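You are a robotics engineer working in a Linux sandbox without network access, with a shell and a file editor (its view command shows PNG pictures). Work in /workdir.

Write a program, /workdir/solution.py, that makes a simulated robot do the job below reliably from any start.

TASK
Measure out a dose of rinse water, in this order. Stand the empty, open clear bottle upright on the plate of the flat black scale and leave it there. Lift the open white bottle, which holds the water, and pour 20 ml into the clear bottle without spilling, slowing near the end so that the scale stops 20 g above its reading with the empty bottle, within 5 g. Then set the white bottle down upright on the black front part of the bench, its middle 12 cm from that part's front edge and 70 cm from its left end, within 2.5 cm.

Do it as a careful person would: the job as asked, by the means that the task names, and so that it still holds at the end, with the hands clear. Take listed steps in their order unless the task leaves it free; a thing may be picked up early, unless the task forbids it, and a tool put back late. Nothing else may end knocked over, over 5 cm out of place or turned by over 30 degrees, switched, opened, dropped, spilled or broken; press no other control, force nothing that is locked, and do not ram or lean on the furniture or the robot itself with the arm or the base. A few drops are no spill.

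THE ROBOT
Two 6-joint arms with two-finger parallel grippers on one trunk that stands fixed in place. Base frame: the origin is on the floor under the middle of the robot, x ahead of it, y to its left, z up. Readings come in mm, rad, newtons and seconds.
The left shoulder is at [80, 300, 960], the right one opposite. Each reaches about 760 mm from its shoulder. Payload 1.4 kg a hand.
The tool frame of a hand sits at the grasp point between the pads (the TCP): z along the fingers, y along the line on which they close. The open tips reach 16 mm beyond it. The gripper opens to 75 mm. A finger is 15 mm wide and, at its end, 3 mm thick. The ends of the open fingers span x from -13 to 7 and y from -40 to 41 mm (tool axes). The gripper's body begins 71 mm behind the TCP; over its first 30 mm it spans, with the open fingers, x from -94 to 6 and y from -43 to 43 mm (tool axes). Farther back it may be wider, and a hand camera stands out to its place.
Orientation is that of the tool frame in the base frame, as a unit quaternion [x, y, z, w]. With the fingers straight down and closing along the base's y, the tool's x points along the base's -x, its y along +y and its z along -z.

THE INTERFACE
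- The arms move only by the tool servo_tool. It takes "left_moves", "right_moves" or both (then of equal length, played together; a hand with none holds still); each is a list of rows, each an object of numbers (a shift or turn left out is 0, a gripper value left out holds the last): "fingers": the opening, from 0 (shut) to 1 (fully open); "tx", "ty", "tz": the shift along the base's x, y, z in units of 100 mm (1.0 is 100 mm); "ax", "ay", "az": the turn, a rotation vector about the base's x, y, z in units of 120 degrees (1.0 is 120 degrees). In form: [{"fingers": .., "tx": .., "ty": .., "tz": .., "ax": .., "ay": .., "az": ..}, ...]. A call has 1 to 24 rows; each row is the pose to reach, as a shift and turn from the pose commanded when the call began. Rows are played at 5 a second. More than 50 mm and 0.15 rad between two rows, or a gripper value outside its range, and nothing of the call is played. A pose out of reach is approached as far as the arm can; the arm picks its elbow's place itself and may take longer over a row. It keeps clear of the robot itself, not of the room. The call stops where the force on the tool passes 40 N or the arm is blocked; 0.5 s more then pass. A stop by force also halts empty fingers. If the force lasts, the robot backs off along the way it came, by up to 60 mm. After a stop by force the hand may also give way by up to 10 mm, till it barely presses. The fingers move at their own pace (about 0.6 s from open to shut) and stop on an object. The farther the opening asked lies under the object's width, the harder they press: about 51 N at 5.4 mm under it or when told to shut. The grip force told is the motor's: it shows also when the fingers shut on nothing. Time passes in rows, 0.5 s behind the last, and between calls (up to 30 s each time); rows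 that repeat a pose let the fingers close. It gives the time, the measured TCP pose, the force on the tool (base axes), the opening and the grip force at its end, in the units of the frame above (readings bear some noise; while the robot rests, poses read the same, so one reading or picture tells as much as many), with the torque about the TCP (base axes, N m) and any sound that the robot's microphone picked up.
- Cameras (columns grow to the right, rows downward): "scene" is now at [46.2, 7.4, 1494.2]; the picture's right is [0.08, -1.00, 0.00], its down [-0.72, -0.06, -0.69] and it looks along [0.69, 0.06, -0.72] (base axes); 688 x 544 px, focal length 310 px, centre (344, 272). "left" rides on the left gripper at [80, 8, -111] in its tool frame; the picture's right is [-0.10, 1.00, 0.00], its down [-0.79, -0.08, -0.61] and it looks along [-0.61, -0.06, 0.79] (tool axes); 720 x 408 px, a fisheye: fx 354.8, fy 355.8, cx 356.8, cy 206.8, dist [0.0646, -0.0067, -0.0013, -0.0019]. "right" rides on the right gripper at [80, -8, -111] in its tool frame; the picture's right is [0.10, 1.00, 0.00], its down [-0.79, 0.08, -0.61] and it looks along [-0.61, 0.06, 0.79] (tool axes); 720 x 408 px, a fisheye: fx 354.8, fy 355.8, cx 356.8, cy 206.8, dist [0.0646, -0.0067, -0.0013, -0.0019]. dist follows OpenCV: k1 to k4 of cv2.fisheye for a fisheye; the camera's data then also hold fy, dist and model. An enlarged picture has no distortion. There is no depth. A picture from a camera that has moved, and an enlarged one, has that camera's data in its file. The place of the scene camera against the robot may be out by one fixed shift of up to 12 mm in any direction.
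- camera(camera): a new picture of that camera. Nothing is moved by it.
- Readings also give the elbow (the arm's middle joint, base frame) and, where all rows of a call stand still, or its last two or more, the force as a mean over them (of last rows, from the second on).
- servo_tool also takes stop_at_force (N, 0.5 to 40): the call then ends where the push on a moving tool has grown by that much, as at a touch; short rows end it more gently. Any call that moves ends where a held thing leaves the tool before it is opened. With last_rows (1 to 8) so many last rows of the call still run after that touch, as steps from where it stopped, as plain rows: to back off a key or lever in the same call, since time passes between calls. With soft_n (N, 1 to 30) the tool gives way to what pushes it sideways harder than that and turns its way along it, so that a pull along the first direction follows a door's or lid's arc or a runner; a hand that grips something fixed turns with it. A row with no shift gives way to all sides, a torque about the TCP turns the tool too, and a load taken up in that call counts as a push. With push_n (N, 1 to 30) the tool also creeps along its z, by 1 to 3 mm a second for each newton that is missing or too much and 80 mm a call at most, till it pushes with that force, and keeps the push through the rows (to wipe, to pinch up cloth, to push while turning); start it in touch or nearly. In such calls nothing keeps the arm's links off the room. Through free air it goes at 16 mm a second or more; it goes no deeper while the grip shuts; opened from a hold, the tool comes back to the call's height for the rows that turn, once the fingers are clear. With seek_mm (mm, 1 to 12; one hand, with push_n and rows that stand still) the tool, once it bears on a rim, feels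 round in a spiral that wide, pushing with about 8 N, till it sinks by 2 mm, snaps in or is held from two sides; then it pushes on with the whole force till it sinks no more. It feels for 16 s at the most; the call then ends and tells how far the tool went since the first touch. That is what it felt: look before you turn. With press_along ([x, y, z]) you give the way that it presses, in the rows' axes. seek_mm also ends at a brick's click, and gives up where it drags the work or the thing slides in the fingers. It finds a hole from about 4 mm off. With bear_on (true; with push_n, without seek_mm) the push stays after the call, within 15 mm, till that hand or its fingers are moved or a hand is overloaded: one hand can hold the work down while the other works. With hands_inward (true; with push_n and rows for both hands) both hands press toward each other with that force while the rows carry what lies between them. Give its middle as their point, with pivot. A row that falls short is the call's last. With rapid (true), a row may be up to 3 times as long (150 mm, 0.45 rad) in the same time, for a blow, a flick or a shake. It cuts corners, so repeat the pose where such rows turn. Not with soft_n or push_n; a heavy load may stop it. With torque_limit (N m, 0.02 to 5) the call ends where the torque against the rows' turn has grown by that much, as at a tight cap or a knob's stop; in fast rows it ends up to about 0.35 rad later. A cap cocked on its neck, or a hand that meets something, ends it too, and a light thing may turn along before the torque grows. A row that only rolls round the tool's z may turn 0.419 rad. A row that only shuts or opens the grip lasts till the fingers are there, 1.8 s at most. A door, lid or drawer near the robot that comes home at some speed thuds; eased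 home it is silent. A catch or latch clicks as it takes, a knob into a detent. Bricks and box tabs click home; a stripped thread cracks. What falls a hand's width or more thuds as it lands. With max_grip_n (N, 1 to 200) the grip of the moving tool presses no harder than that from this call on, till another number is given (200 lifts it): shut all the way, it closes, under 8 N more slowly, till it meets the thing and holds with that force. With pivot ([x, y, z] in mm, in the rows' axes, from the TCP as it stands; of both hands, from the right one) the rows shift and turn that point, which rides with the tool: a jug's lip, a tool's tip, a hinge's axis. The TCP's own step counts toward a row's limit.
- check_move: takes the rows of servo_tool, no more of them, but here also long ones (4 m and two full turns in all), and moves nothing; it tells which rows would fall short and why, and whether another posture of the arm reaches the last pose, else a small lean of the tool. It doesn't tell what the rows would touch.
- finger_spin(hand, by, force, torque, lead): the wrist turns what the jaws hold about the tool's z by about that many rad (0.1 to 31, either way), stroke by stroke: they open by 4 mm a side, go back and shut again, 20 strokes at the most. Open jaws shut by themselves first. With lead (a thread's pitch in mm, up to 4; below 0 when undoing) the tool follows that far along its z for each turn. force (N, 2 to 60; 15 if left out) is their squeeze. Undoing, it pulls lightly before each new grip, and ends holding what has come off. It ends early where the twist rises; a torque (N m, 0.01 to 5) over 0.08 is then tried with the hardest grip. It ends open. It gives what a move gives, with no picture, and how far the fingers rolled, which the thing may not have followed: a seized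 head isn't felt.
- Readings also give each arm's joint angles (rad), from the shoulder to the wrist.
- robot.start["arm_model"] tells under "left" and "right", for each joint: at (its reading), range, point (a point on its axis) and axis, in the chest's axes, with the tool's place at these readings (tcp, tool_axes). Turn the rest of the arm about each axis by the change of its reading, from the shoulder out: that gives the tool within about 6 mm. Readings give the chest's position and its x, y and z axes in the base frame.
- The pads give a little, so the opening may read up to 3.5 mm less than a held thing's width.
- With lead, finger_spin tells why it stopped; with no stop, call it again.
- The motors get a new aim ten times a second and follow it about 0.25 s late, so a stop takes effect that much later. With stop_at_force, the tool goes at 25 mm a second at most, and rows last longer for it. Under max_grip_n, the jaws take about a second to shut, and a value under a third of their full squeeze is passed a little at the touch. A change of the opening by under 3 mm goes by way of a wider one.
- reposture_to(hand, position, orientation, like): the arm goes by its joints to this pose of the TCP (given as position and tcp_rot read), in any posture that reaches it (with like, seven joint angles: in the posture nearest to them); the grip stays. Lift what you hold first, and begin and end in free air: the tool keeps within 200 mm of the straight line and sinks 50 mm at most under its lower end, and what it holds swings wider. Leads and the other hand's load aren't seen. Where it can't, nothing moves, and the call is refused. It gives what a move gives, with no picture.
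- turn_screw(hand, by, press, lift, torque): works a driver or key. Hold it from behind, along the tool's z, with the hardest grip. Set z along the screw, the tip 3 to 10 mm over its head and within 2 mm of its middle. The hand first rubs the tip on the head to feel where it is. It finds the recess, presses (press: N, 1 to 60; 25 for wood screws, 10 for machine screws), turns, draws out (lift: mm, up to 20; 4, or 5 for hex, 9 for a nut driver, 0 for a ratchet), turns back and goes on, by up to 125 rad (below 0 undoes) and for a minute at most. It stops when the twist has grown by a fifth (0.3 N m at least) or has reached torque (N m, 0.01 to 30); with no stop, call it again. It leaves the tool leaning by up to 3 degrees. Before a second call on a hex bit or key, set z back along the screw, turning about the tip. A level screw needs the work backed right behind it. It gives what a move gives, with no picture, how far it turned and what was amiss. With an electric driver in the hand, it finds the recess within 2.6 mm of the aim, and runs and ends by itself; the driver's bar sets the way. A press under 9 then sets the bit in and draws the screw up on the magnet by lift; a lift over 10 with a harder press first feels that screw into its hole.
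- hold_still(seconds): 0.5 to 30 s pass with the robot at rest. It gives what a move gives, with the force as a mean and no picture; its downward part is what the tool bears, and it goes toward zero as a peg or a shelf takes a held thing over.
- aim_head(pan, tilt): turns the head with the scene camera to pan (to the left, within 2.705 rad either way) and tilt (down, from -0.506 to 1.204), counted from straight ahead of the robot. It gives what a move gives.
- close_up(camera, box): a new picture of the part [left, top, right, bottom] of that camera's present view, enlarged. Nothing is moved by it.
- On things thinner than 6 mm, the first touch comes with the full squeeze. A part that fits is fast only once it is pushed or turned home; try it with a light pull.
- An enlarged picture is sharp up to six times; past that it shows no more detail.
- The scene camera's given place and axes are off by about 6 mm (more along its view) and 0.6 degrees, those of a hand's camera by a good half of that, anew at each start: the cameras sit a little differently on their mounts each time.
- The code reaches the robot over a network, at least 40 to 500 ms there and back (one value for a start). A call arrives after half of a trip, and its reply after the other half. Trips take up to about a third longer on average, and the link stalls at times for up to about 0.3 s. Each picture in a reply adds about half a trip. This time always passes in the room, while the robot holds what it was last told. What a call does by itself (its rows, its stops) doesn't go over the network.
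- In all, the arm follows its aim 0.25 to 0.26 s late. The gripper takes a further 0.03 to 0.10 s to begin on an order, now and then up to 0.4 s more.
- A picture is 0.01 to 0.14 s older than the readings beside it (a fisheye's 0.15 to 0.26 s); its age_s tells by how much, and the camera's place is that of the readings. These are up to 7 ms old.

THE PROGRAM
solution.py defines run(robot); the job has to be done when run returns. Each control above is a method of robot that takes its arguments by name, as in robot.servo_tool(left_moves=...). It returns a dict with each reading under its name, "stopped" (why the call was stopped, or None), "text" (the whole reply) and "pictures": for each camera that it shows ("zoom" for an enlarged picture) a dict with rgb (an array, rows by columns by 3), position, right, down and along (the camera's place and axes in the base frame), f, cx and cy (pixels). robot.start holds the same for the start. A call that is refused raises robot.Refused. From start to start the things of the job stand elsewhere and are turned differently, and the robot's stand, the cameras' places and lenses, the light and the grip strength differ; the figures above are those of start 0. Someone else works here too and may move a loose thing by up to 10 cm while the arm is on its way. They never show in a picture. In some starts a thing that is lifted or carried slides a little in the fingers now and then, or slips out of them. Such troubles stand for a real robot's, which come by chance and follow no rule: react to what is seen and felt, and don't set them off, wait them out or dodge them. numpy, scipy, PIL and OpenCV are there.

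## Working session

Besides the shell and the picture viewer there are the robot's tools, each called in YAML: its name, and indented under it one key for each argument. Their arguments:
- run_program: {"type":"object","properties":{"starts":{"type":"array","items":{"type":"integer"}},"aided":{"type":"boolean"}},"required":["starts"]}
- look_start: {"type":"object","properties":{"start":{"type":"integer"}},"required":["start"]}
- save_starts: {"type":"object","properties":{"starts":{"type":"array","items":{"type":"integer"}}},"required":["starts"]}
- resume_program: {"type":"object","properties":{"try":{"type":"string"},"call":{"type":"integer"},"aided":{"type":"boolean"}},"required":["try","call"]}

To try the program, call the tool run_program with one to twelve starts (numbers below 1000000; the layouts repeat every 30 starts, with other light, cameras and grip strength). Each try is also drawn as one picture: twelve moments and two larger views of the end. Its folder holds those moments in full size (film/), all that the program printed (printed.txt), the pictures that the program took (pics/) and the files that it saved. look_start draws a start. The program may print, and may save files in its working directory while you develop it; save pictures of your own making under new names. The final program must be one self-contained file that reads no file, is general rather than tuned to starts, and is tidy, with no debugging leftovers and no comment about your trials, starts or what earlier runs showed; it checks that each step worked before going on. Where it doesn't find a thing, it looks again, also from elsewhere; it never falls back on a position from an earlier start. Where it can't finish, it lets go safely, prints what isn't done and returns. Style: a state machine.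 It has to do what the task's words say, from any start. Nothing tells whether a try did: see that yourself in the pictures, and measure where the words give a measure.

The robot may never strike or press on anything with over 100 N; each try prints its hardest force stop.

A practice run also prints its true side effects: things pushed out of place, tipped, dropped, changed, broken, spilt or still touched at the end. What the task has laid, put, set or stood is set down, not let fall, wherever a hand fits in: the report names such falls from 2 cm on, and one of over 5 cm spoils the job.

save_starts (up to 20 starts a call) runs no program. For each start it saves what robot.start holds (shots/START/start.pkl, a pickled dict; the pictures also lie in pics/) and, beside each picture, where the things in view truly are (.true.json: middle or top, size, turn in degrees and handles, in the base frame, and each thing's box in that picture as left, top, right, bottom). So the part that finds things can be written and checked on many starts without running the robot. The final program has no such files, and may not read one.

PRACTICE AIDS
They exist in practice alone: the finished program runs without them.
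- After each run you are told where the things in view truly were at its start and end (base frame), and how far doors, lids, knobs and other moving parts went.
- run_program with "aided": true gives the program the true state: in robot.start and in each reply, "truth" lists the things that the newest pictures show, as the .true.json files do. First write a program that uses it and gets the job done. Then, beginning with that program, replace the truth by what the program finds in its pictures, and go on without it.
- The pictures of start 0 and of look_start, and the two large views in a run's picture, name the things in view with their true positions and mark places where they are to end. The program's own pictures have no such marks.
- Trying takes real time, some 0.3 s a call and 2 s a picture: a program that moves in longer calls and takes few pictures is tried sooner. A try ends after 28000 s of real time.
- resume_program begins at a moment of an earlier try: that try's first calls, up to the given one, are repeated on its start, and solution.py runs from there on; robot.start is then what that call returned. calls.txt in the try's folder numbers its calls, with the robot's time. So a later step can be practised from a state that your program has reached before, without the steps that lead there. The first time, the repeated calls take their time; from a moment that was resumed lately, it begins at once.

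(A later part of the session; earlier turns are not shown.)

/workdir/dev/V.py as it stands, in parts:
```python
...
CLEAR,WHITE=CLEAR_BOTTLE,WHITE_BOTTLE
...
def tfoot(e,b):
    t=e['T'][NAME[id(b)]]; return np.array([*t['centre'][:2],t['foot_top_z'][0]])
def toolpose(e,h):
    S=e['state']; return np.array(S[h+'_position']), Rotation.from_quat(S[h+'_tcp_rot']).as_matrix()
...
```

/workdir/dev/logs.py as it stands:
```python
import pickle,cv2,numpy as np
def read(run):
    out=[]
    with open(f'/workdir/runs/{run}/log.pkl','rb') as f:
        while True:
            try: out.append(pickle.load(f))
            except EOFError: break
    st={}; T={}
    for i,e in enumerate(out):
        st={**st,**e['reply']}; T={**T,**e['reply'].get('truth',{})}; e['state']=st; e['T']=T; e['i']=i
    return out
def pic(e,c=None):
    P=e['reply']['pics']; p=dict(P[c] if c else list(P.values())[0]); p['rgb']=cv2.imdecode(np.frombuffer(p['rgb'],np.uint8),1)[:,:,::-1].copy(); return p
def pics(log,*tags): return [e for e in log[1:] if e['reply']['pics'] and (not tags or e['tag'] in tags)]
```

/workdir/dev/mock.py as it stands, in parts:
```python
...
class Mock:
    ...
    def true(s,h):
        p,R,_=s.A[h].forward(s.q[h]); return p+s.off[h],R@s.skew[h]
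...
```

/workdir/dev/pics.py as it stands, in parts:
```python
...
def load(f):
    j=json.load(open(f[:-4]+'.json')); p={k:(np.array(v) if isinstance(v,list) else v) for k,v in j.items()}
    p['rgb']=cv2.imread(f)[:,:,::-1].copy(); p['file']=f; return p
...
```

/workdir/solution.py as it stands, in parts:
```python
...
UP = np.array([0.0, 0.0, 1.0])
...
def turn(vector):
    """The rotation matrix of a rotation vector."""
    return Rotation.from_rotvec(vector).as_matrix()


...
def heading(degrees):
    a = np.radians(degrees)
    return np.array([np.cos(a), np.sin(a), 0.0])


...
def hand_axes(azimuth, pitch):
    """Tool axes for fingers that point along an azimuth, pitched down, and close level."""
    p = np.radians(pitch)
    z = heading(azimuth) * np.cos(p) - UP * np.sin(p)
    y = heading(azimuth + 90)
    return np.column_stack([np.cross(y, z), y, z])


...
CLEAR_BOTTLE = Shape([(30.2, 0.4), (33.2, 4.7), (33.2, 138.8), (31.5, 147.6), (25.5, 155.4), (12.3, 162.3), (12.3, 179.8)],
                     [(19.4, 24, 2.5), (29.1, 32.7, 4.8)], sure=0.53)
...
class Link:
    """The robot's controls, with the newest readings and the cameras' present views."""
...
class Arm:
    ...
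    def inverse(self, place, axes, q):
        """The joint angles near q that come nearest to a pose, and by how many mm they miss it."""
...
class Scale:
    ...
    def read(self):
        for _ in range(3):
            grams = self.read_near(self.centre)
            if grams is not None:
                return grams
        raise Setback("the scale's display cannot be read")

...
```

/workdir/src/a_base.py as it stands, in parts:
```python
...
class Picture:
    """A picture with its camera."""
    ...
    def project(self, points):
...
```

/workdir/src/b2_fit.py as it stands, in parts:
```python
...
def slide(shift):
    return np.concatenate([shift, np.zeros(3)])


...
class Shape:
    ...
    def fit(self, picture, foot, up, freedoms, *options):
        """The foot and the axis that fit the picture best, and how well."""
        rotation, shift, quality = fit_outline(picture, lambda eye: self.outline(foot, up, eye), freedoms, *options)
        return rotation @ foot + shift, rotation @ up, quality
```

```bash
cd /workdir && cat > dev/q31.py <<'E'
import sys,pickle,json,numpy as np
sys.path.insert(0,'/workdir/dev')
exec(open('/workdir/solution.py').read().split('# ---- dev')[0])
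np.set_printoptions(precision=0,suppress=True,linewidth=200)
class R: pass
rows=[]
for n in range(30):
    r=R(); r.start=pickle.load(open(f'/workdir/shots/{n}/start.pkl','rb'))
    T={t['name']:t for t in json.load(open(f'/workdir/shots/{n}/pics/000_scene.true.json'))['things']}
    L=Link(r); A=L.arms['right']; spot=np.array(T['parcel scale pan']['top'])+[-18,-15,0]
    out=[]
    for AX,rd in [(38,27),(38,15),(38,5),(28,15),(28,5)]:
        tilt=78; T_,A_=heading(AX+90),heading(AX); lean=turn(-np.radians(tilt)*A_)
        axes=lean@hand_axes(AX+rd,18); place=spot+187.5*UP-11*lean@T_-74*lean@UP-4*axes[:,2]
        q,m=A.inverse(place,axes,A.READY); out.append(np.degrees(q[2:]))
    rows.append((np.linalg.norm((spot-A.base)[:2]),n,spot,out))
print(np.degrees(A.limits).T, A.points, A.tcp)
for d,n,spot,out in sorted(rows,key=lambda x:x[0]): print(n,'%.0f'%d,spot[:2],*out)
E
python dev/q31.py
```

```text
[[-148.  -88.    2.  -88.    2. -118.]
 [ 173.  118.  175.   88.  178.  118.]] [[  60. -300.  919.]
 [  80. -300.  960.]
 [ 199. -300. 1196.]
 [ 441. -300. 1125.]
 [ 481. -300. 1051.]
 [ 441. -299. 1016.]] [ 398. -298.  884.]
6 526 [500. -12.] [114. -14.  97. -82.] [122. -36. 100. -80.] [126. -55. 102. -78.] [121. -34. 113. -75.] [125. -53. 116. -76.]
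1 549 [500.  29.] [107. -12. 101. -80.] [115. -33. 104. -78.] [120. -51. 107. -77.] [114. -31. 117. -73.] [118. -50. 120. -75.]
16 564 [534.   5.] [103. -11.  97. -82.] [112. -32.  99. -80.] [116. -50. 102. -78.] [111. -31. 112. -75.] [115. -49. 115. -76.]
20 565 [536.   5.] [102. -11.  97. -82.] [111. -32.  99. -80.] [115. -50. 101. -78.] [110. -30. 112. -75.] [114. -49. 115. -76.]
5 566 [550. -17.] [102. -11.  94. -84.] [111. -32.  96. -81.] [115. -50.  98. -79.] [111. -31. 108. -77.] [115. -49. 111. -77.]
3 567 [566. -45.] [101. -11.  90. -86.] [110. -32.  91. -82.] [115. -50.  94. -80.] [111. -32. 104. -78.] [115. -49. 107. -77.]
11 574 [546.   5.] [100. -10.  96. -83.] [109. -31.  98. -80.] [113. -49. 101. -78.] [108. -30. 111. -76.] [112. -48. 114. -76.]
10 582 [500.  81.] [ 97.  -7. 106. -77.] [106. -29. 109. -76.] [110. -47. 112. -77.] [103. -25. 122. -71.] [107. -44. 125. -74.]
26 591 [550.  31.] [ 94.  -7.  98. -81.] [103. -29. 101. -79.] [108. -46. 103. -78.] [102. -27. 113. -75.] [106. -45. 116. -76.]
13 593 [550.  34.] [ 94.  -7.  99. -81.] [103. -29. 101. -79.] [107. -46. 104. -78.] [102. -27. 114. -75.] [106. -45. 117. -76.]
28 607 [585.   5.] [ 89.  -6.  94. -84.] [ 98. -27.  96. -81.] [103. -44.  98. -79.] [ 98. -26. 108. -77.] [102. -43. 111. -77.]
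27 610 [600. -16.] [ 87.  -5.  91. -85.] [ 97. -27.  93. -82.] [102. -44.  95. -79.] [ 97. -26. 105. -78.] [102. -43. 108. -77.]
15 611 [590.   5.] [ 87.  -5.  94. -84.] [ 97. -27.  96. -81.] [101. -44.  98. -79.] [ 97. -25. 108. -77.] [101. -43. 111. -77.]
21 619 [599.   5.] [ 84.  -4.  93. -84.] [ 94. -25.  95. -81.] [ 99. -42.  97. -79.] [ 94. -24. 108. -77.] [ 98. -42. 110. -77.]
24 620 [568.  55.] [ 84.  -3.  99. -81.] [ 94. -25. 102. -79.] [ 99. -42. 104. -78.] [ 93. -23. 114. -75.] [ 97. -40. 117. -76.]
12 623 [550.  85.] [ 83.  -2. 103. -79.] [ 93. -24. 106. -78.] [ 97. -41. 109. -77.] [ 91. -21. 118. -73.] [ 95. -39. 121. -75.]
17 630 [611.   5.] [ 80.  -2.  93. -85.] [ 91. -24.  95. -81.] [ 95. -41.  97. -79.] [ 90. -23. 107. -77.] [ 95. -40. 110. -77.]
23 630 [611.   5.] [ 80.  -2.  93. -85.] [ 91. -24.  95. -81.] [ 95. -41.  97. -79.] [ 90. -23. 107. -77.] [ 95. -40. 110. -77.]
9 635 [600.  34.] [ 78.  -1.  96. -83.] [ 89. -23.  98. -80.] [ 94. -40. 100. -79.] [ 88. -21. 110. -76.] [ 93. -39. 113. -76.]
19 638 [600.  39.] [ 77.  -1.  96. -83.] [ 88. -23.  98. -80.] [ 93. -39. 101. -78.] [ 87. -21. 111. -76.] [ 92. -38. 114. -76.]
14 643 [626.   5.] [ 75.   0.  92. -85.] [ 86. -22.  94. -82.] [ 91. -39.  96. -79.] [ 86. -21. 106. -78.] [ 91. -38. 109. -77.]
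18 648 [602.  55.] [ 73.   1.  97. -82.] [ 84. -21. 100. -80.] [ 89. -38. 102. -78.] [ 83. -19. 112. -75.] [ 88. -36. 115. -76.]
2 649 [603.  55.] [ 73.   1.  97. -82.] [ 84. -21. 100. -80.] [ 89. -38. 102. -78.] [ 83. -19. 112. -75.] [ 87. -36. 115. -76.]
7 652 [607.  55.] [ 71.   2.  97. -82.] [ 83. -20.  99. -80.] [ 88. -37. 102. -78.] [ 81. -18. 112. -76.] [ 86. -36. 115. -76.]
4 653 [608.  55.] [ 71.   2.  97. -82.] [ 82. -20.  99. -80.] [ 87. -37. 102. -78.] [ 81. -18. 112. -76.] [ 86. -35. 115. -76.]
22 656 [641.   5.] [ 69.   3.  91. -85.] [ 81. -19.  93. -82.] [ 86. -36.  95. -79.] [ 81. -19. 105. -78.] [ 86. -36. 108. -77.]
0 659 [600.  78.] [ 68.   3.  99. -81.] [ 80. -19. 102. -79.] [ 85. -36. 104. -78.] [ 78. -16. 114. -75.] [ 83. -34. 117. -76.]
29 670 [628.  55.] [ 63.   6.  96. -83.] [ 75. -17.  98. -80.] [ 81. -34. 101. -78.] [ 74. -15. 110. -76.] [ 80. -32. 113. -76.]
8 689 [651.  55.] [ 51.  11.  95. -83.] [ 66. -13.  97. -81.] [ 73. -30.  99. -79.] [ 66. -11. 109. -76.] [ 71. -29. 112. -77.]
25 690 [651.  55.] [ 51.  11.  95. -83.] [ 66. -13.  97. -81.] [ 72. -30.  99. -79.] [ 66. -11. 109. -76.] [ 71. -29. 112. -77.]
```

```bash
cd /workdir && cat > dev/q32.py <<'E'
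from V import *
L=read(sys.argv[1]); ims=[]
for i in map(int,sys.argv[2:]): ims.append(np.ascontiguousarray(pic(L[i])['rgb'][::-1,::-1,::-1]))
cv2.imwrite('/workdir/v/a.png',np.vstack([cv2.resize(i,None,fx=1.5,fy=1.5,interpolation=cv2.INTER_CUBIC) for i in ims]))
E
python dev/q32.py 020_start19 81 122; ls runs/020_start19 runs/020_start19/film
```

```text
runs/020_start19:
calls.txt
film
film.png
log.pkl
pics
printed.txt
solution.py

runs/020_start19/film:
00_0s.png
01_28s.png
02_47s.png
03_68s.png
04_95s.png
05_117s.png
06_150s.png
07_178s.png
08_224s.png
09_278s.png
10_326s.png
11_391s.png
```

View /workdir/v/a.png

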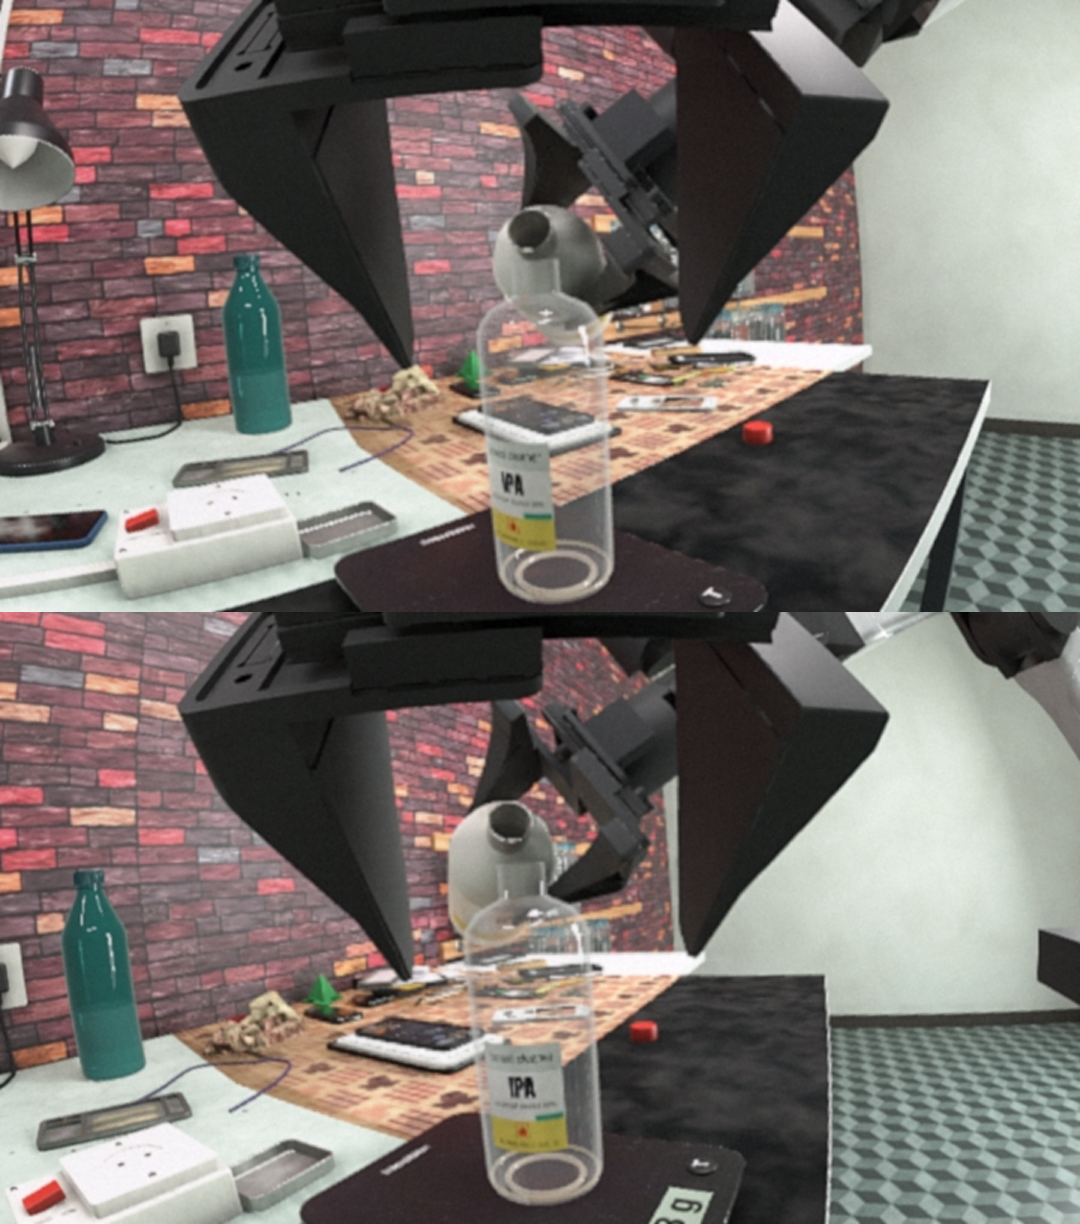

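```bash
cd /workdir && cat > dev/q33.py <<'E'
from V import *
exec(open('/workdir/src/c_robot.py').read())
L=read('020_start19'); ims=[]
out=[]
for i in (81,122):
    e=L[i]; p=Picture(pic(e)); 
    # true up the left camera, shift so that the true white bottle matches
    Pl,Rl=toolpose(e,'left'); sk=L[i+1]['arms']['left']['skew']; rot=Rl@sk@Rl.T
    p.origin=Pl+rot@(p.origin-Pl)+Rl@sk@L[i+1]['arms']['left']['slip']; p.axes=p.axes@rot.T
    f=tfoot(e,CLEAR); F,U,qq=CLEAR.fit(p,f,UP,[slide(15*a) for a in np.eye(3)],3,.5); p.origin-=F-f; print(F-f,qq)
    P,R=toolpose(e,'right'); R=R@e['arms']['right']['skew']; c=np.array(e['T']['alcohol refill bottle']['centre'])
    P=c-R@[0,0,4]
    k=4; im=cv2.resize(np.ascontiguousarray(p.rgb[:,:,::-1]),None,fx=k,fy=k,interpolation=cv2.INTER_CUBIC); im=(255*(im/255)**.6).astype(np.uint8)
    for s in (1,-1):
        pts=np.array([(-7.6,33.5,13),(-36,33.5,-28.8),(-52,33.5,-52),(-52,58,-52),(6,58,-52),(6,41,-6),(6,37,16),(-7.6,33.5,13)])*[1,s,1]
        a=((p.project(P+pts@R.T)+.5)*k-.5).astype(np.int32); cv2.polylines(im,[a],False,(0,255,0),1,cv2.LINE_AA)
    pts=np.array([(-94,43,-71),(-94,-43,-71),(6,-43,-71),(6,43,-71),(-94,43,-71)]); a=((p.project(P+pts@R.T)+.5)*k-.5).astype(np.int32); cv2.polylines(im,[a],False,(0,0,255),1,cv2.LINE_AA)
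    ims.append(np.ascontiguousarray(im[::-1,::-1][150:1000,1200:2000]))
cv2.imwrite('/workdir/v/a.png',np.hstack(ims))
E
python dev/q33.py
```

```text
[-0.7  2.8 -2.4] 0.9095375918588198
[ 1.9  5.3 -2.8] 0.9071807105300805
```

View /workdir/v/a.png

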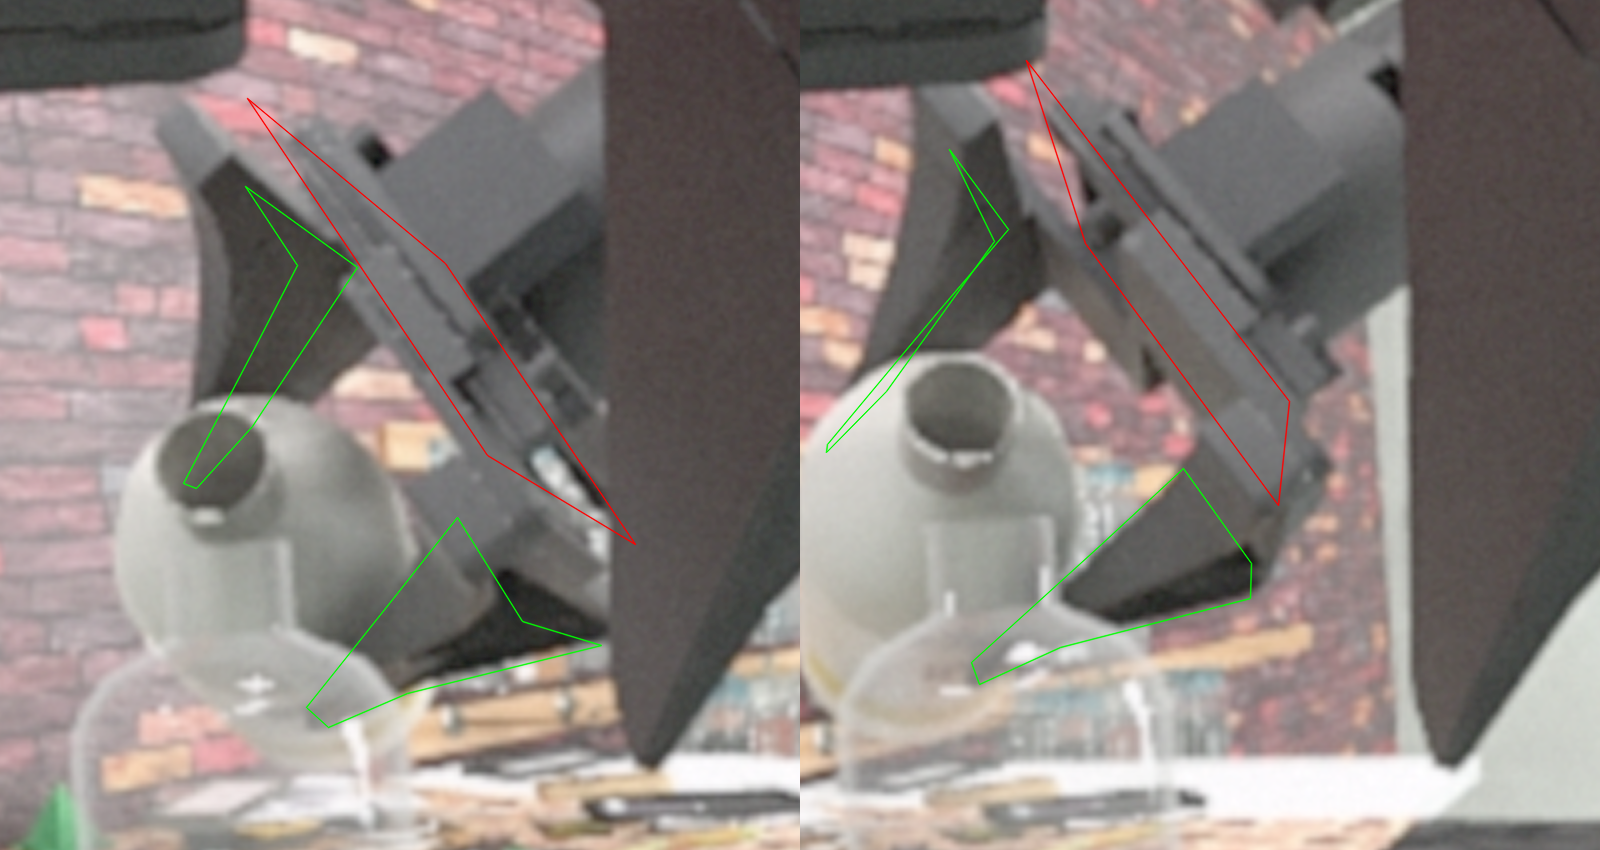

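```bash
cd /workdir && cat >> dev/q33.py <<'E'
E
python - <<'E'
import sys; sys.path.insert(0,'dev')
src=open('dev/q33.py').read().replace("    k=4;","    out.append((p,P,R)); k=4;")
exec(src)
from scipy.optimize import least_squares
def px(c,r): return (np.array([2880-1-(c+1200),1632-1-(r+150)])+.5)/4-.5
def tri(a,b):
    f=lambda x:np.concatenate([out[0][0].project(out[0][1]+out[0][2]@x)-px(*a),out[1][0].project(out[1][1]+out[1][2]@x)-px(*b)])
    r=least_squares(f,[-50,50,-50.]); return r.x,r.fun
print('C',tri((200,190),(167,160))); print('D',tri((235,157),(195,128)))
def onz(v,a,z):
    f=lambda x:out[v][0].project(out[v][1]+out[v][2]@[*x,z])-px(*a)
    return least_squares(f,[-50,50.]).x
for z in (-50,-60,-70): print(z,'A',onz(0,(182,95),z),'B',onz(0,(155,125),z),'low',onz(0,(490,600),z),onz(0,(440,665),z),'| v2',onz(1,(120,90),z),onz(1,(460,580),z),onz(1,(425,548),z))
E
```

```text
[-0.7  2.8 -2.4] 0.9095375918588198
[ 1.9  5.3 -2.8] 0.9071807105300805
C (array([-87.5, -36.9, -51.4]), array([-0.4, -2.1,  0.2,  2.2]))
D (array([-83.4, -41. , -60. ]), array([-0.3, -1.5,  0.1,  1.6]))
-50 A [-45.2 -95. ] B [-81.8 -63.1] low [-56.7  52.5] [-107.5   71.1] | v2 [-102.8  -45.6] [-69.7  64.1] [-44.6  51.5]
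-60 A [-89.9 -57.5] B [-120.3  -31. ] low [-99.4  65. ] [-141.5   80.4] | v2 [  -0.3 -104.6] [46.9 51.6] [82.6 33.7]
-70 A [-134.5  -20. ] B [-158.7    1.1] low [-142.1   77.4] [-175.6   89.7] | v2 [ 102.3 -163.7] [163.4  39.1] [209.8  15.8]
```

```bash
cd /workdir && cat > dev/q34.py <<'E'
exec(open('/workdir/solution.py').read().split('# ---- dev')[0])
np.set_printoptions(precision=0,suppress=True,linewidth=200)
prof=CLEAR_BOTTLE.profile; P2=np.vstack([np.linspace(a,b,30) for a,b in zip(prof,prof[1:])]); P2[:,1]-=179.8
def gap(pts):
    r=np.linalg.norm(pts[:,:2],axis=1); z=pts[:,2]
    d=np.hypot(r[:,None]-P2[:,0],z[:,None]-P2[:,1]).min(1); ins=(r<np.interp(z,P2[:,1],P2[:,0]))&(z<0)
    return np.where(ins,-d,d).min()
edges=[]
for s in (1,-1):
    for a,b in [((-7.6,34,13),(-36,34,-28.8)),((-36,34,-28.8),(-88,35,-51)),((-88,35,-51),(-88,60,-53)),((-88,60,-53),(-36,46,-28)),((-36,46,-28),(-7.6,37,13)),((-88,60,-53),(6,58,-50)),((-94,43,-71),(-94,0,-71))]:
        edges.append(np.linspace(a,b,10)*[1,s,1])
E=np.vstack(edges)
for pitch in (14,18,24,30):
  for g in (27,20,15,10,5):
    row=[]
    for tilt,past,over in [(55,-32,20),(62,-18,20),(68,-5,20),(74,.5,10),(78,.5,7.5),(82,.5,7.5)]:
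        T_,A_=heading(128),heading(38); lean=turn(-np.radians(tilt)*A_)
        axes=lean@hand_axes(38+g,pitch); place=past*T_+over*UP-11*lean@T_-74*lean@UP-4*axes[:,2]
        row.append(gap(place+E@axes.T))
    print(pitch,g,np.array(row),'hand pitch %.0f'%np.degrees(np.arcsin(-axes[2,2])))
E
python dev/q34.py
```

```text
14 27 [32. 26. 21. 17. 19. 22.] hand pitch 28
14 20 [28. 22. 17. 13. 14. 15.] hand pitch 21
14 15 [23. 19. 14.  9. 10. 10.] hand pitch 16
14 10 [18. 14. 11.  5.  5.  5.] hand pitch 12
14 5 [13.  9.  7.  1. -0.  1.] hand pitch 7
18 27 [30. 24. 20. 15. 17. 18.] hand pitch 28
18 20 [24. 20. 16. 11. 11. 11.] hand pitch 21
18 15 [19. 15. 12.  7.  6.  6.] hand pitch 17
18 10 [15. 11.  8.  2.  1.  2.] hand pitch 12
18 5 [10.  6.  4. -3. -4. -3.] hand pitch 7
24 27 [25. 21. 17. 12. 11. 11.] hand pitch 28
24 20 [18. 15. 13.  6.  4.  5.] hand pitch 21
24 15 [14. 10.  9.  1. -0.  0.] hand pitch 17
24 10 [11.  7.  5. -3. -5. -4.] hand pitch 12
24 5 [ 7.  4.  2. -7. -9. -9.] hand pitch 8
30 27 [17. 13. 11.  6.  4.  4.] hand pitch 27
30 20 [13.  8.  7. -0. -2. -2.] hand pitch 21
30 15 [ 9.  5.  4. -4. -6. -6.] hand pitch 17
30 10 [  4.   3.   1.  -7. -10. -10.] hand pitch 13
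30 5 [ -0.   0.  -2. -10. -13. -13.] hand pitch 8
```

```bash
cd /workdir && cat > dev/q35.py <<'E'
from V import *
import glob
for r in sorted(glob.glob('/workdir/runs/01[4-8]*')+glob.glob('/workdir/runs/020*')):
    try: L=read(os.path.basename(r))
    except Exception as e: continue
    E=[e for e in L if 'dose' in e['stack']]
    if not E: continue
    e=E[0]; T=e['T']; c=np.array(T['clear spray bottle']['centre'])[:2]; p=np.array(T['parcel scale pan']['top'])[:2]
    q=np.array([np.array(x['state']['right_joint angles'])[[1,3,4]] for x in E if x['name']=='servo_tool'])*1000
    print(os.path.basename(r),'rel',c-p,'yaw',T['parcel scale pan']['yaw'],'d %.0f'%np.linalg.norm(c-[60,-300]),'q',np.array(e['state']['right_joint angles'])[[0,1,3,4,5,6]]*57.3,'jit',np.abs(np.diff(q,axis=0)).max(0) if len(q)>1 else '', 'grip',e['state']['right_grasp_force'])
E
python dev/q35.py
```

```text
020_start18 rel [-22. -14.] yaw -90.0 d 645 q [ 32.1  44.3  72.1   1.9  92.8 -83.3] jit [2. 2. 7.] grip 36.4
020_start19 rel [-21. -17.] yaw -90.0 d 634 q [ 29.4  41.8  75.1   3.5  88.6 -81.6] jit [ 9. 22. 47.] grip 29.1
020_start25 rel [-24. -11.] yaw -90.0 d 686 q [ 29.8  61.8  40.8  18.3  90.2 -80.2] jit [46. 68. 68.] grip 36.2
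020_start28 rel [-24. -23.] yaw -90.0 d 598 q [ 26.8  33.9  87.1   0.1  86.1 -79. ] jit [2. 2. 2.] grip 31.2
```

```bash
cd /workdir && sed -i "s/E=\[e for e in L if 'dose' in e\['stack'\]\]/E=[e for e in L if 'pour' in e.get('stack',[]) and e['state']['right_joint angles'][6]<-1.3]/; s/except Exception as e: continue/except Exception as e: print(r,e); continue/" dev/q35.py && python dev/q35.py; grep -h 'clear spray bottle' runs/017_start10/*.txt | head -3; ls runs/017_start10
```

```text
014_start5 rel [-21. -17.] yaw -90.0 d 562 q [ 26.4  26.  101.9  -8.8  87.5 -82.3] jit [ 4. 43. 37.] grip 34.2
014_start6 rel [-21. -21.] yaw -90.0 d 520 q [ 29.9  18.4 113.3 -11.1  92.  -78.5] jit [ 2.  7. 19.] grip 33.6
014_start7 rel [-17. -17.] yaw -90.0 d 652 q [ 30.5  46.6  67.6   6.3  91.6 -77.6] jit [ 4. 17. 18.] grip 30.7
014_start9 rel [-26. -15.] yaw -90.0 d 628 q [ 29.8  40.7  77.5   2.1  90.6 -78.1] jit [ 6. 12. 14.] grip 32.0
015_start6 rel [-21. -21.] yaw -90.0 d 520 q [ 29.8  18.4 113.7 -12.   91.8 -78.5] jit [3. 7. 9.] grip 33.3
017_start10 rel [-18. -17.] yaw -90.0 d 581 q [ 40.2  29.9  96.7  -6.6 100.  -74.7] jit [ 5.  6. 14.] grip 37.0
017_start11 rel [-23. -17.] yaw -90.0 d 568 q [ 29.7  30.5  96.3  -4.6  95.1 -76. ] jit [ 2.  7. 11.] grip 35.2
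017_start12 rel [-17. -19.] yaw -90.0 d 621 q [ 37.7  38.1  81.3   1.4  98.6 -74.9] jit [ 2. 18. 16.] grip 34.8
017_start13 rel [-27. -16.] yaw -90.0 d 585 q [ 32.   29.   94.9  -5.1  89.5 -77.7] jit [ 2.  7. 10.] grip 36.7
017_start14 rel [-19. -16.] yaw -90.0 d 642 q [ 24.7  44.   72.1   3.8  86.  -81.8] jit [ 5. 10. 12.] grip 33.1
017_start15 rel [-22. -15.] yaw -90.0 d 608 q [ 27.4  36.8  84.5  -1.5  89.9 -79.9] jit [14. 16. 16.] grip 30.8
017_start16 rel [-27. -17.] yaw -90.0 d 555 q [ 30.1  26.1 103.5  -8.8  93.3 -77.3] jit [ 2.  7. 14.] grip 31.7
017_start17 rel [-25. -14.] yaw -90.0 d 624 q [ 25.4  39.9  78.8   2.1  86.4 -79.4] jit [ 6. 18. 14.] grip 35.8
018_start18 rel [-22. -15.] yaw -90.0 d 645 q [ 31.7  43.4  73.7   1.7  93.1 -80.7] jit [ 7. 12. 13.] grip 37.1
018_start19 rel [-21. -19.] yaw -90.0 d 633 q [ 28.9  41.4  76.1   3.1  89.  -78.8] jit [ 2. 14. 16.] grip 30.8
018_start20 rel [-20. -21.] yaw -90.0 d 560 q [ 28.7  25.8 100.6  -4.5  90.1 -75.9] jit [ 2.  7. 12.] grip 32.5
018_start21 rel [-23. -22.] yaw -90.0 d 612 q [ 25.   34.8  84.6   0.9  82.9 -79.7] jit [ 5.  9. 12.] grip 33.9
018_start22 rel [-21.  -6.] yaw -90.0 d 658 q [ 25.4  47.4  65.1   6.3  86.4 -81.9] jit [ 9. 16. 12.] grip 34.6
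018_start23 rel [-23. -16.] yaw -90.0 d 625 q [ 26.8  40.8  79.5  -1.8  90.2 -83.6] jit [ 4. 46. 54.] grip 31.0
018_start24 rel [-22. -16.] yaw -90.0 d 616 q [ 33.1  36.7  82.    3.2  93.6 -74.6] jit [ 4. 12. 11.] grip 36.0
018_start26 rel [-18. -22.] yaw -90.0 d 587 q [ 31.   31.2  92.9  -2.9  92.5 -75.8] jit [ 4. 14. 16.] grip 33.5
018_start27 rel [-23. -17.] yaw -90.0 d 605 q [ 23.3  35.1  86.2  -2.1  82.6 -82.5] jit [14. 49. 37.] grip 34.4
018_start28 rel [-25. -20.] yaw -90.0 d 599 q [ 26.9  34.7  85.8   0.9  88.2 -77.5] jit [ 7. 22. 53.] grip 32.6
018_start29 rel [-21. -17.] yaw -90.0 d 666 q [ 28.7  50.7  57.7  13.6  88.  -74.8] jit [ 5. 29. 26.] grip 29.6
020_start18 rel [-22. -14.] yaw -90.0 d 645 q [ 32.1  44.3  72.1   1.9  92.8 -83.3] jit [2. 2. 7.] grip 36.4
020_start19 rel [-21. -17.] yaw -90.0 d 634 q [ 29.4  41.8  75.1   3.5  88.6 -81.6] jit [ 9. 20. 43.] grip 29.1
020_start25 rel [-24. -11.] yaw -90.0 d 686 q [ 29.8  61.8  40.8  18.3  90.2 -80.2] jit [46. 99. 77.] grip 36.2
020_start28 rel [-24. -23.] yaw -90.0 d 598 q [ 26.8  33.9  87.1   0.1  86.1 -79. ] jit [ 2.  2. 12.] grip 31.2
calls.txt
film
film.png
log.pkl
pics
printed.txt
solution.py
```

```bash
cd /workdir && cat > dev/q36.py <<'E'
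from V import *
L=read(sys.argv[1]); g=[e for e in L if e['stack'][:1]==['grip'] and 'right_moves' in e['args']]
R0=None
for e in L:
    if e in g or any(e is x for x in g):
        if e['args']['right_moves'][0]['fingers']==0:
            P,R=toolpose(e,'right'); R0=R@e['arms']['right']['skew']; u0=R0.T@UP; print('grip; pitch',np.degrees(np.arcsin(-u0[2])))
        else: R0=None
    if R0 is None or 'alcohol refill bottle' not in e['reply'].get('truth',{}) or e['name'] not in('servo_tool','camera'): continue
    t=e['T']['alcohol refill bottle']; P,R=toolpose(e,'right'); R=R@e['arms']['right']['skew']
    ph=np.arange(-35,10,.25); tl=np.degrees(np.arccos([(R@turn(np.radians(p)*np.array([0,1,0]))@u0)[2] for p in ph]))
    p=ph[np.abs(tl-t['tilt']).argmin()]
    print(e['i'],'%.0f'%e['state']['clock'],e['stack'][:2],t['tilt'],'phi',p,'rel',R.T@(np.array(t['centre'])-P),'w',e['state']['right_gripper_width'])
E
sed -i 's/if e in g or any/if any/' dev/q36.py; python dev/q36.py 020_start25 | awk 'NR<14 || NR%2==0' | cut -c1-130 | head -90
```

```text
grip; pitch 16.338237691066592
68 101 ['grip', 'pick_up'] 0 phi 0.0 rel [ 2.8 -3.7  1.3] w 66.1
69 102 ['pick_up', 'fetch_white'] 0 phi 0.25 rel [ 5.5 -2.7  1.7] w 66.1
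70 104 ['move', 'pick_up'] 1 phi 0.75 rel [ 5.8 -3.7  2.3] w 66.1
72 106 ['move', 'watch'] 1 phi 0.75 rel [ 5.  -3.7  2. ] w 66.1
73 106 ['sight', 'watch'] 1 phi 0.75 rel [ 5.  -3.7  2. ] w 66.1
74 109 ['move', 'bring'] 0 phi 0.0 rel [ 5.6 -4.6  1.5] w 66.1
75 114 ['tilt_to', 'bring'] 54 phi -2.0 rel [4.9 3.2 2.4] w 66.1
77 118 ['move', 'watch'] 54 phi -2.25 rel [4.8 2.8 2.1] w 66.1
78 118 ['sight', 'watch'] 54 phi -2.25 rel [4.8 2.8 2.1] w 66.1
80 123 ['tilt_to', 'aim'] 62 phi -2.0 rel [4.  3.5 3.2] w 66.1
82 126 ['tilt_to', 'aim'] 67 phi -2.25 rel [3.3 3.8 4. ] w 66.1
84 130 ['tilt_to', 'aim'] 69 phi -6.5 rel [3.5 5.4 6.3] w 66.1
86 135 ['move', 'watch'] 70 phi -4.75 rel [3.7 5.8 5.1] w 66.1
89 140 ['tilt_to', 'steady'] 69 phi -8.25 rel [3.5 4.6 5.3] w 66.1
91 142 ['tilt_to', 'steady'] 68 phi -8.75 rel [2.9 3.7 5.8] w 66.1
93 145 ['creep_to', 'creep'] 71 phi -7.0 rel [1.9 5.6 6.6] w 66.1
104 156 ['tilt_to', 'draw_back'] 58 phi -11.5 rel [2.7 6.  7.2] w 66.1
108 163 ['move', 'watch'] 59 phi -11.5 rel [5.4 4.4 6.5] w 66.1
111 168 ['tilt_to', 'aim'] 64 phi -9.75 rel [4.8 4.1 6.1] w 66.1
115 177 ['move', 'watch'] 67 phi -11.75 rel [5.  5.3 7. ] w 66.1
118 182 ['tilt_to', 'steady'] 68 phi -9.75 rel [4.4 5.2 7.1] w 66.1
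120 184 ['tilt_to', 'steady'] 67 phi -11.25 rel [4.3 4.5 6.6] w 66.1
122 187 ['creep_to', 'creep'] 69 phi -10.75 rel [3.8 5.2 7. ] w 66.1
126 193 ['creep_to', 'creep'] 65 phi -10.0 rel [2.  5.  6.8] w 66.1
134 201 ['tilt_to', 'aim'] 59 phi -11.25 rel [2.  6.4 6.8] w 66.1
138 208 ['tilt_to', 'aim'] 67 phi -10.75 rel [4.5 5.7 7.1] w 66.1
141 212 ['sight', 'watch'] 67 phi -11.25 rel [4.7 5.7 7.1] w 66.1
144 218 ['creep_to', 'creep'] 69 phi -10.75 rel [4.5 6.  7. ] w 66.1
149 224 ['creep_to', 'creep'] 70 phi -10.0 rel [4.1 5.7 7.1] w 66.1
155 232 ['creep_to', 'creep'] 71 phi -9.75 rel [3.  6.  7.3] w 66.1
161 241 ['creep_to', 'creep'] 71 phi -10.75 rel [3.5 6.2 7.5] w 66.1
166 249 ['creep_to', 'creep'] 67 phi -10.25 rel [3.  4.3 6.5] w 66.1
174 257 ['tilt_to', 'aim'] 59 phi -11.25 rel [4.8 4.9 6.6] w 66.1
178 265 ['tilt_to', 'aim'] 67 phi -10.5 rel [4.8 5.3 7.4] w 66.1
181 268 ['sight', 'watch'] 67 phi -10.5 rel [5.  5.1 7.3] w 66.1
184 273 ['tilt_to', 'steady'] 67 phi -11.75 rel [3.6 5.9 7.8] w 66.1
187 277 ['creep_to', 'creep'] 71 phi -9.5 rel [3.2 5.1 7.1] w 66.1
193 285 ['creep_to', 'creep'] 71 phi -11.0 rel [2.8 5.4 7.1] w 66.1
198 292 ['creep_to', 'creep'] 66 phi -13.5 rel [5.  5.3 8.7] w 66.1
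206 300 ['tilt_to', 'aim'] 58 phi -13.5 rel [3.1 5.8 8.9] w 66.1
210 306 ['sight', 'watch'] 58 phi -14.0 rel [2.7 5.8 8.2] w 66.1
214 314 ['tilt_to', 'aim'] 66 phi -13.5 rel [5.1 5.7 8.7] w 66.1
217 318 ['sight', 'watch'] 66 phi -13.5 rel [5.4 5.6 8.6] w 66.1
220 324 ['tilt_to', 'steady'] 66 phi -14.25 rel [4.8 4.1 7.9] w 66.1
223 328 ['creep_to', 'creep'] 69 phi -13.75 rel [5.3 4.4 8.2] w 66.1
229 336 ['creep_to', 'creep'] 69 phi -15.25 rel [5.4 5.1 8.6] w 66.1
238 347 ['tilt_to', 'draw_back'] 56 phi -20.75 rel [5.1 6.7 9.2] w 66.1
242 354 ['move', 'watch'] 56 phi -21.0 rel [4.  6.  9.1] w 66.1
245 359 ['tilt_to', 'aim'] 61 phi -18.5 rel [6.9 3.7 9.5] w 66.1
249 368 ['move', 'watch'] 65 phi -17.0 rel [7.2 5.7 9.7] w 66.1
252 372 ['tilt_to', 'steady'] 65 phi -17.5 rel [7.  5.6 9.8] w 66.1
255 376 ['creep_to', 'creep'] 66 phi -21.75 rel [ 7.4  5.3 10.5] w 66.1
264 387 ['tilt_to', 'draw_back'] 55 phi -24.25 rel [ 6.   5.8 11.2] w 66.1
268 394 ['move', 'watch'] 56 phi -24.5 rel [ 5.3  5.6 11. ] w 66.1
271 402 ['tilt_to', 'draw_back'] 20 phi -19.25 rel [10.3 -0.5  8.4] w 66.1
273 405 ['touch_down', '_td'] 20 phi -18.75 rel [8.8 0.  7.8] w 66.1
275 408 ['touch_down', '_td'] 19 phi -18.75 rel [ 8.8 -0.3  7.7] w 66.1
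277 410 ['touch_down', '_td'] 20 phi -19.5 rel [ 8.3 -0.7  8.1] w 66.1
279 412 ['touch_down', '_td'] 21 phi -19.0 rel [ 8.2 -0.6  8.3] w 66.1
281 414 ['_td', 'set_down'] 20 phi -19.5 rel [ 7.9 -0.7  8.4] w 66.1
315 472 ['grip', 'pick_up'] 0 phi 0.0 rel [ 3.6 -4.6  2.7] w 67.5
317 476 ['move', 'pick_up'] 1 phi 0.5 rel [ 6.3 -3.   2.5] w 67.5
320 478 ['sight', 'watch'] 1 phi 0.5 rel [ 6.9 -3.2  2.7] w 67.5
322 485 ['tilt_to', 'bring'] 54 phi -2.0 rel [5.4 2.7 3.7] w 67.2
325 488 ['sight', 'watch'] 54 phi -2.0 rel [5.5 2.5 3.5] w 67.2
329 496 ['tilt_to', 'aim'] 66 phi -3.5 rel [4.8 3.5 4.6] w 66.4
333 504 ['move', 'watch'] 70 phi -3.5 rel [4.2 5.6 5.8] w 66.4
336 508 ['tilt_to', 'steady'] 71 phi -3.25 rel [3.9 5.  5.5] w 66.4
338 511 ['creep_to', 'creep'] 73 phi -3.25 rel [0.7 5.4 4.9] w 66.4
343 517 ['creep_to', 'creep'] 74 phi -3.0 rel [1.5 5.1 5.6] w 66.4
349 525 ['creep_to', 'creep'] 75 phi -2.25 rel [2.1 4.7 4.9] w 66.4
355 534 ['creep_to', 'creep'] 75 phi -3.75 rel [3.4 4.4 5. ] w 66.4
364 544 ['tilt_to', 'draw_back'] 62 phi -2.0 rel [2.5 6.2 5. ] w 66.4
367 550 ['tilt_to', 'aim'] 66 phi -3.75 rel [4.7 3.4 3.6] w 66.4
371 557 ['move', 'watch'] 71 phi -2.5 rel [4.6 4.8 5.4] w 66.4
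374 562 ['tilt_to', 'steady'] 70 phi -3.75 rel [4.6 5.6 5.7] w 66.4
376 565 ['creep_to', 'creep'] 74 phi -2.75 rel [1.5 5.  4.7] w 66.4
381 572 ['creep_to', 'creep'] 74 phi -4.0 rel [0.2 5.6 5.8] w 66.4
390 582 ['tilt_to', 'draw_back'] 61 phi -4.0 rel [2.5 7.1 5.2] w 66.4
393 587 ['tilt_to', 'aim'] 66 phi -4.0 rel [4.8 3.3 3.7] w 66.4
397 595 ['move', 'watch'] 70 phi -3.75 rel [4.8 4.6 5.1] w 66.4
400 600 ['tilt_to', 'steady'] 71 phi -2.25 rel [4.7 4.8 5.2] w 66.4
402 604 ['creep_to', 'creep'] 74 phi -3.0 rel [1.7 5.5 5.2] w 66.4
407 611 ['creep_to', 'creep'] 74 phi -4.25 rel [1.1 5.  5.3] w 66.4
413 618 ['creep_to', 'creep'] 75 phi -3.75 rel [1.1 4.9 5. ] w 66.1
418 627 ['creep_to', 'creep'] 70 phi -5.25 rel [2.  5.7 6. ] w 66.1
426 636 ['tilt_to', 'aim'] 61 phi -5.0 rel [2.5 6.8 5.3] w 66.1
430 642 ['sight', 'watch'] 61 phi -5.25 rel [2.  6.5 5.1] w 66.1
434 650 ['tilt_to', 'aim'] 69 phi -6.75 rel [3.9 5.6 6.6] w 66.1
```

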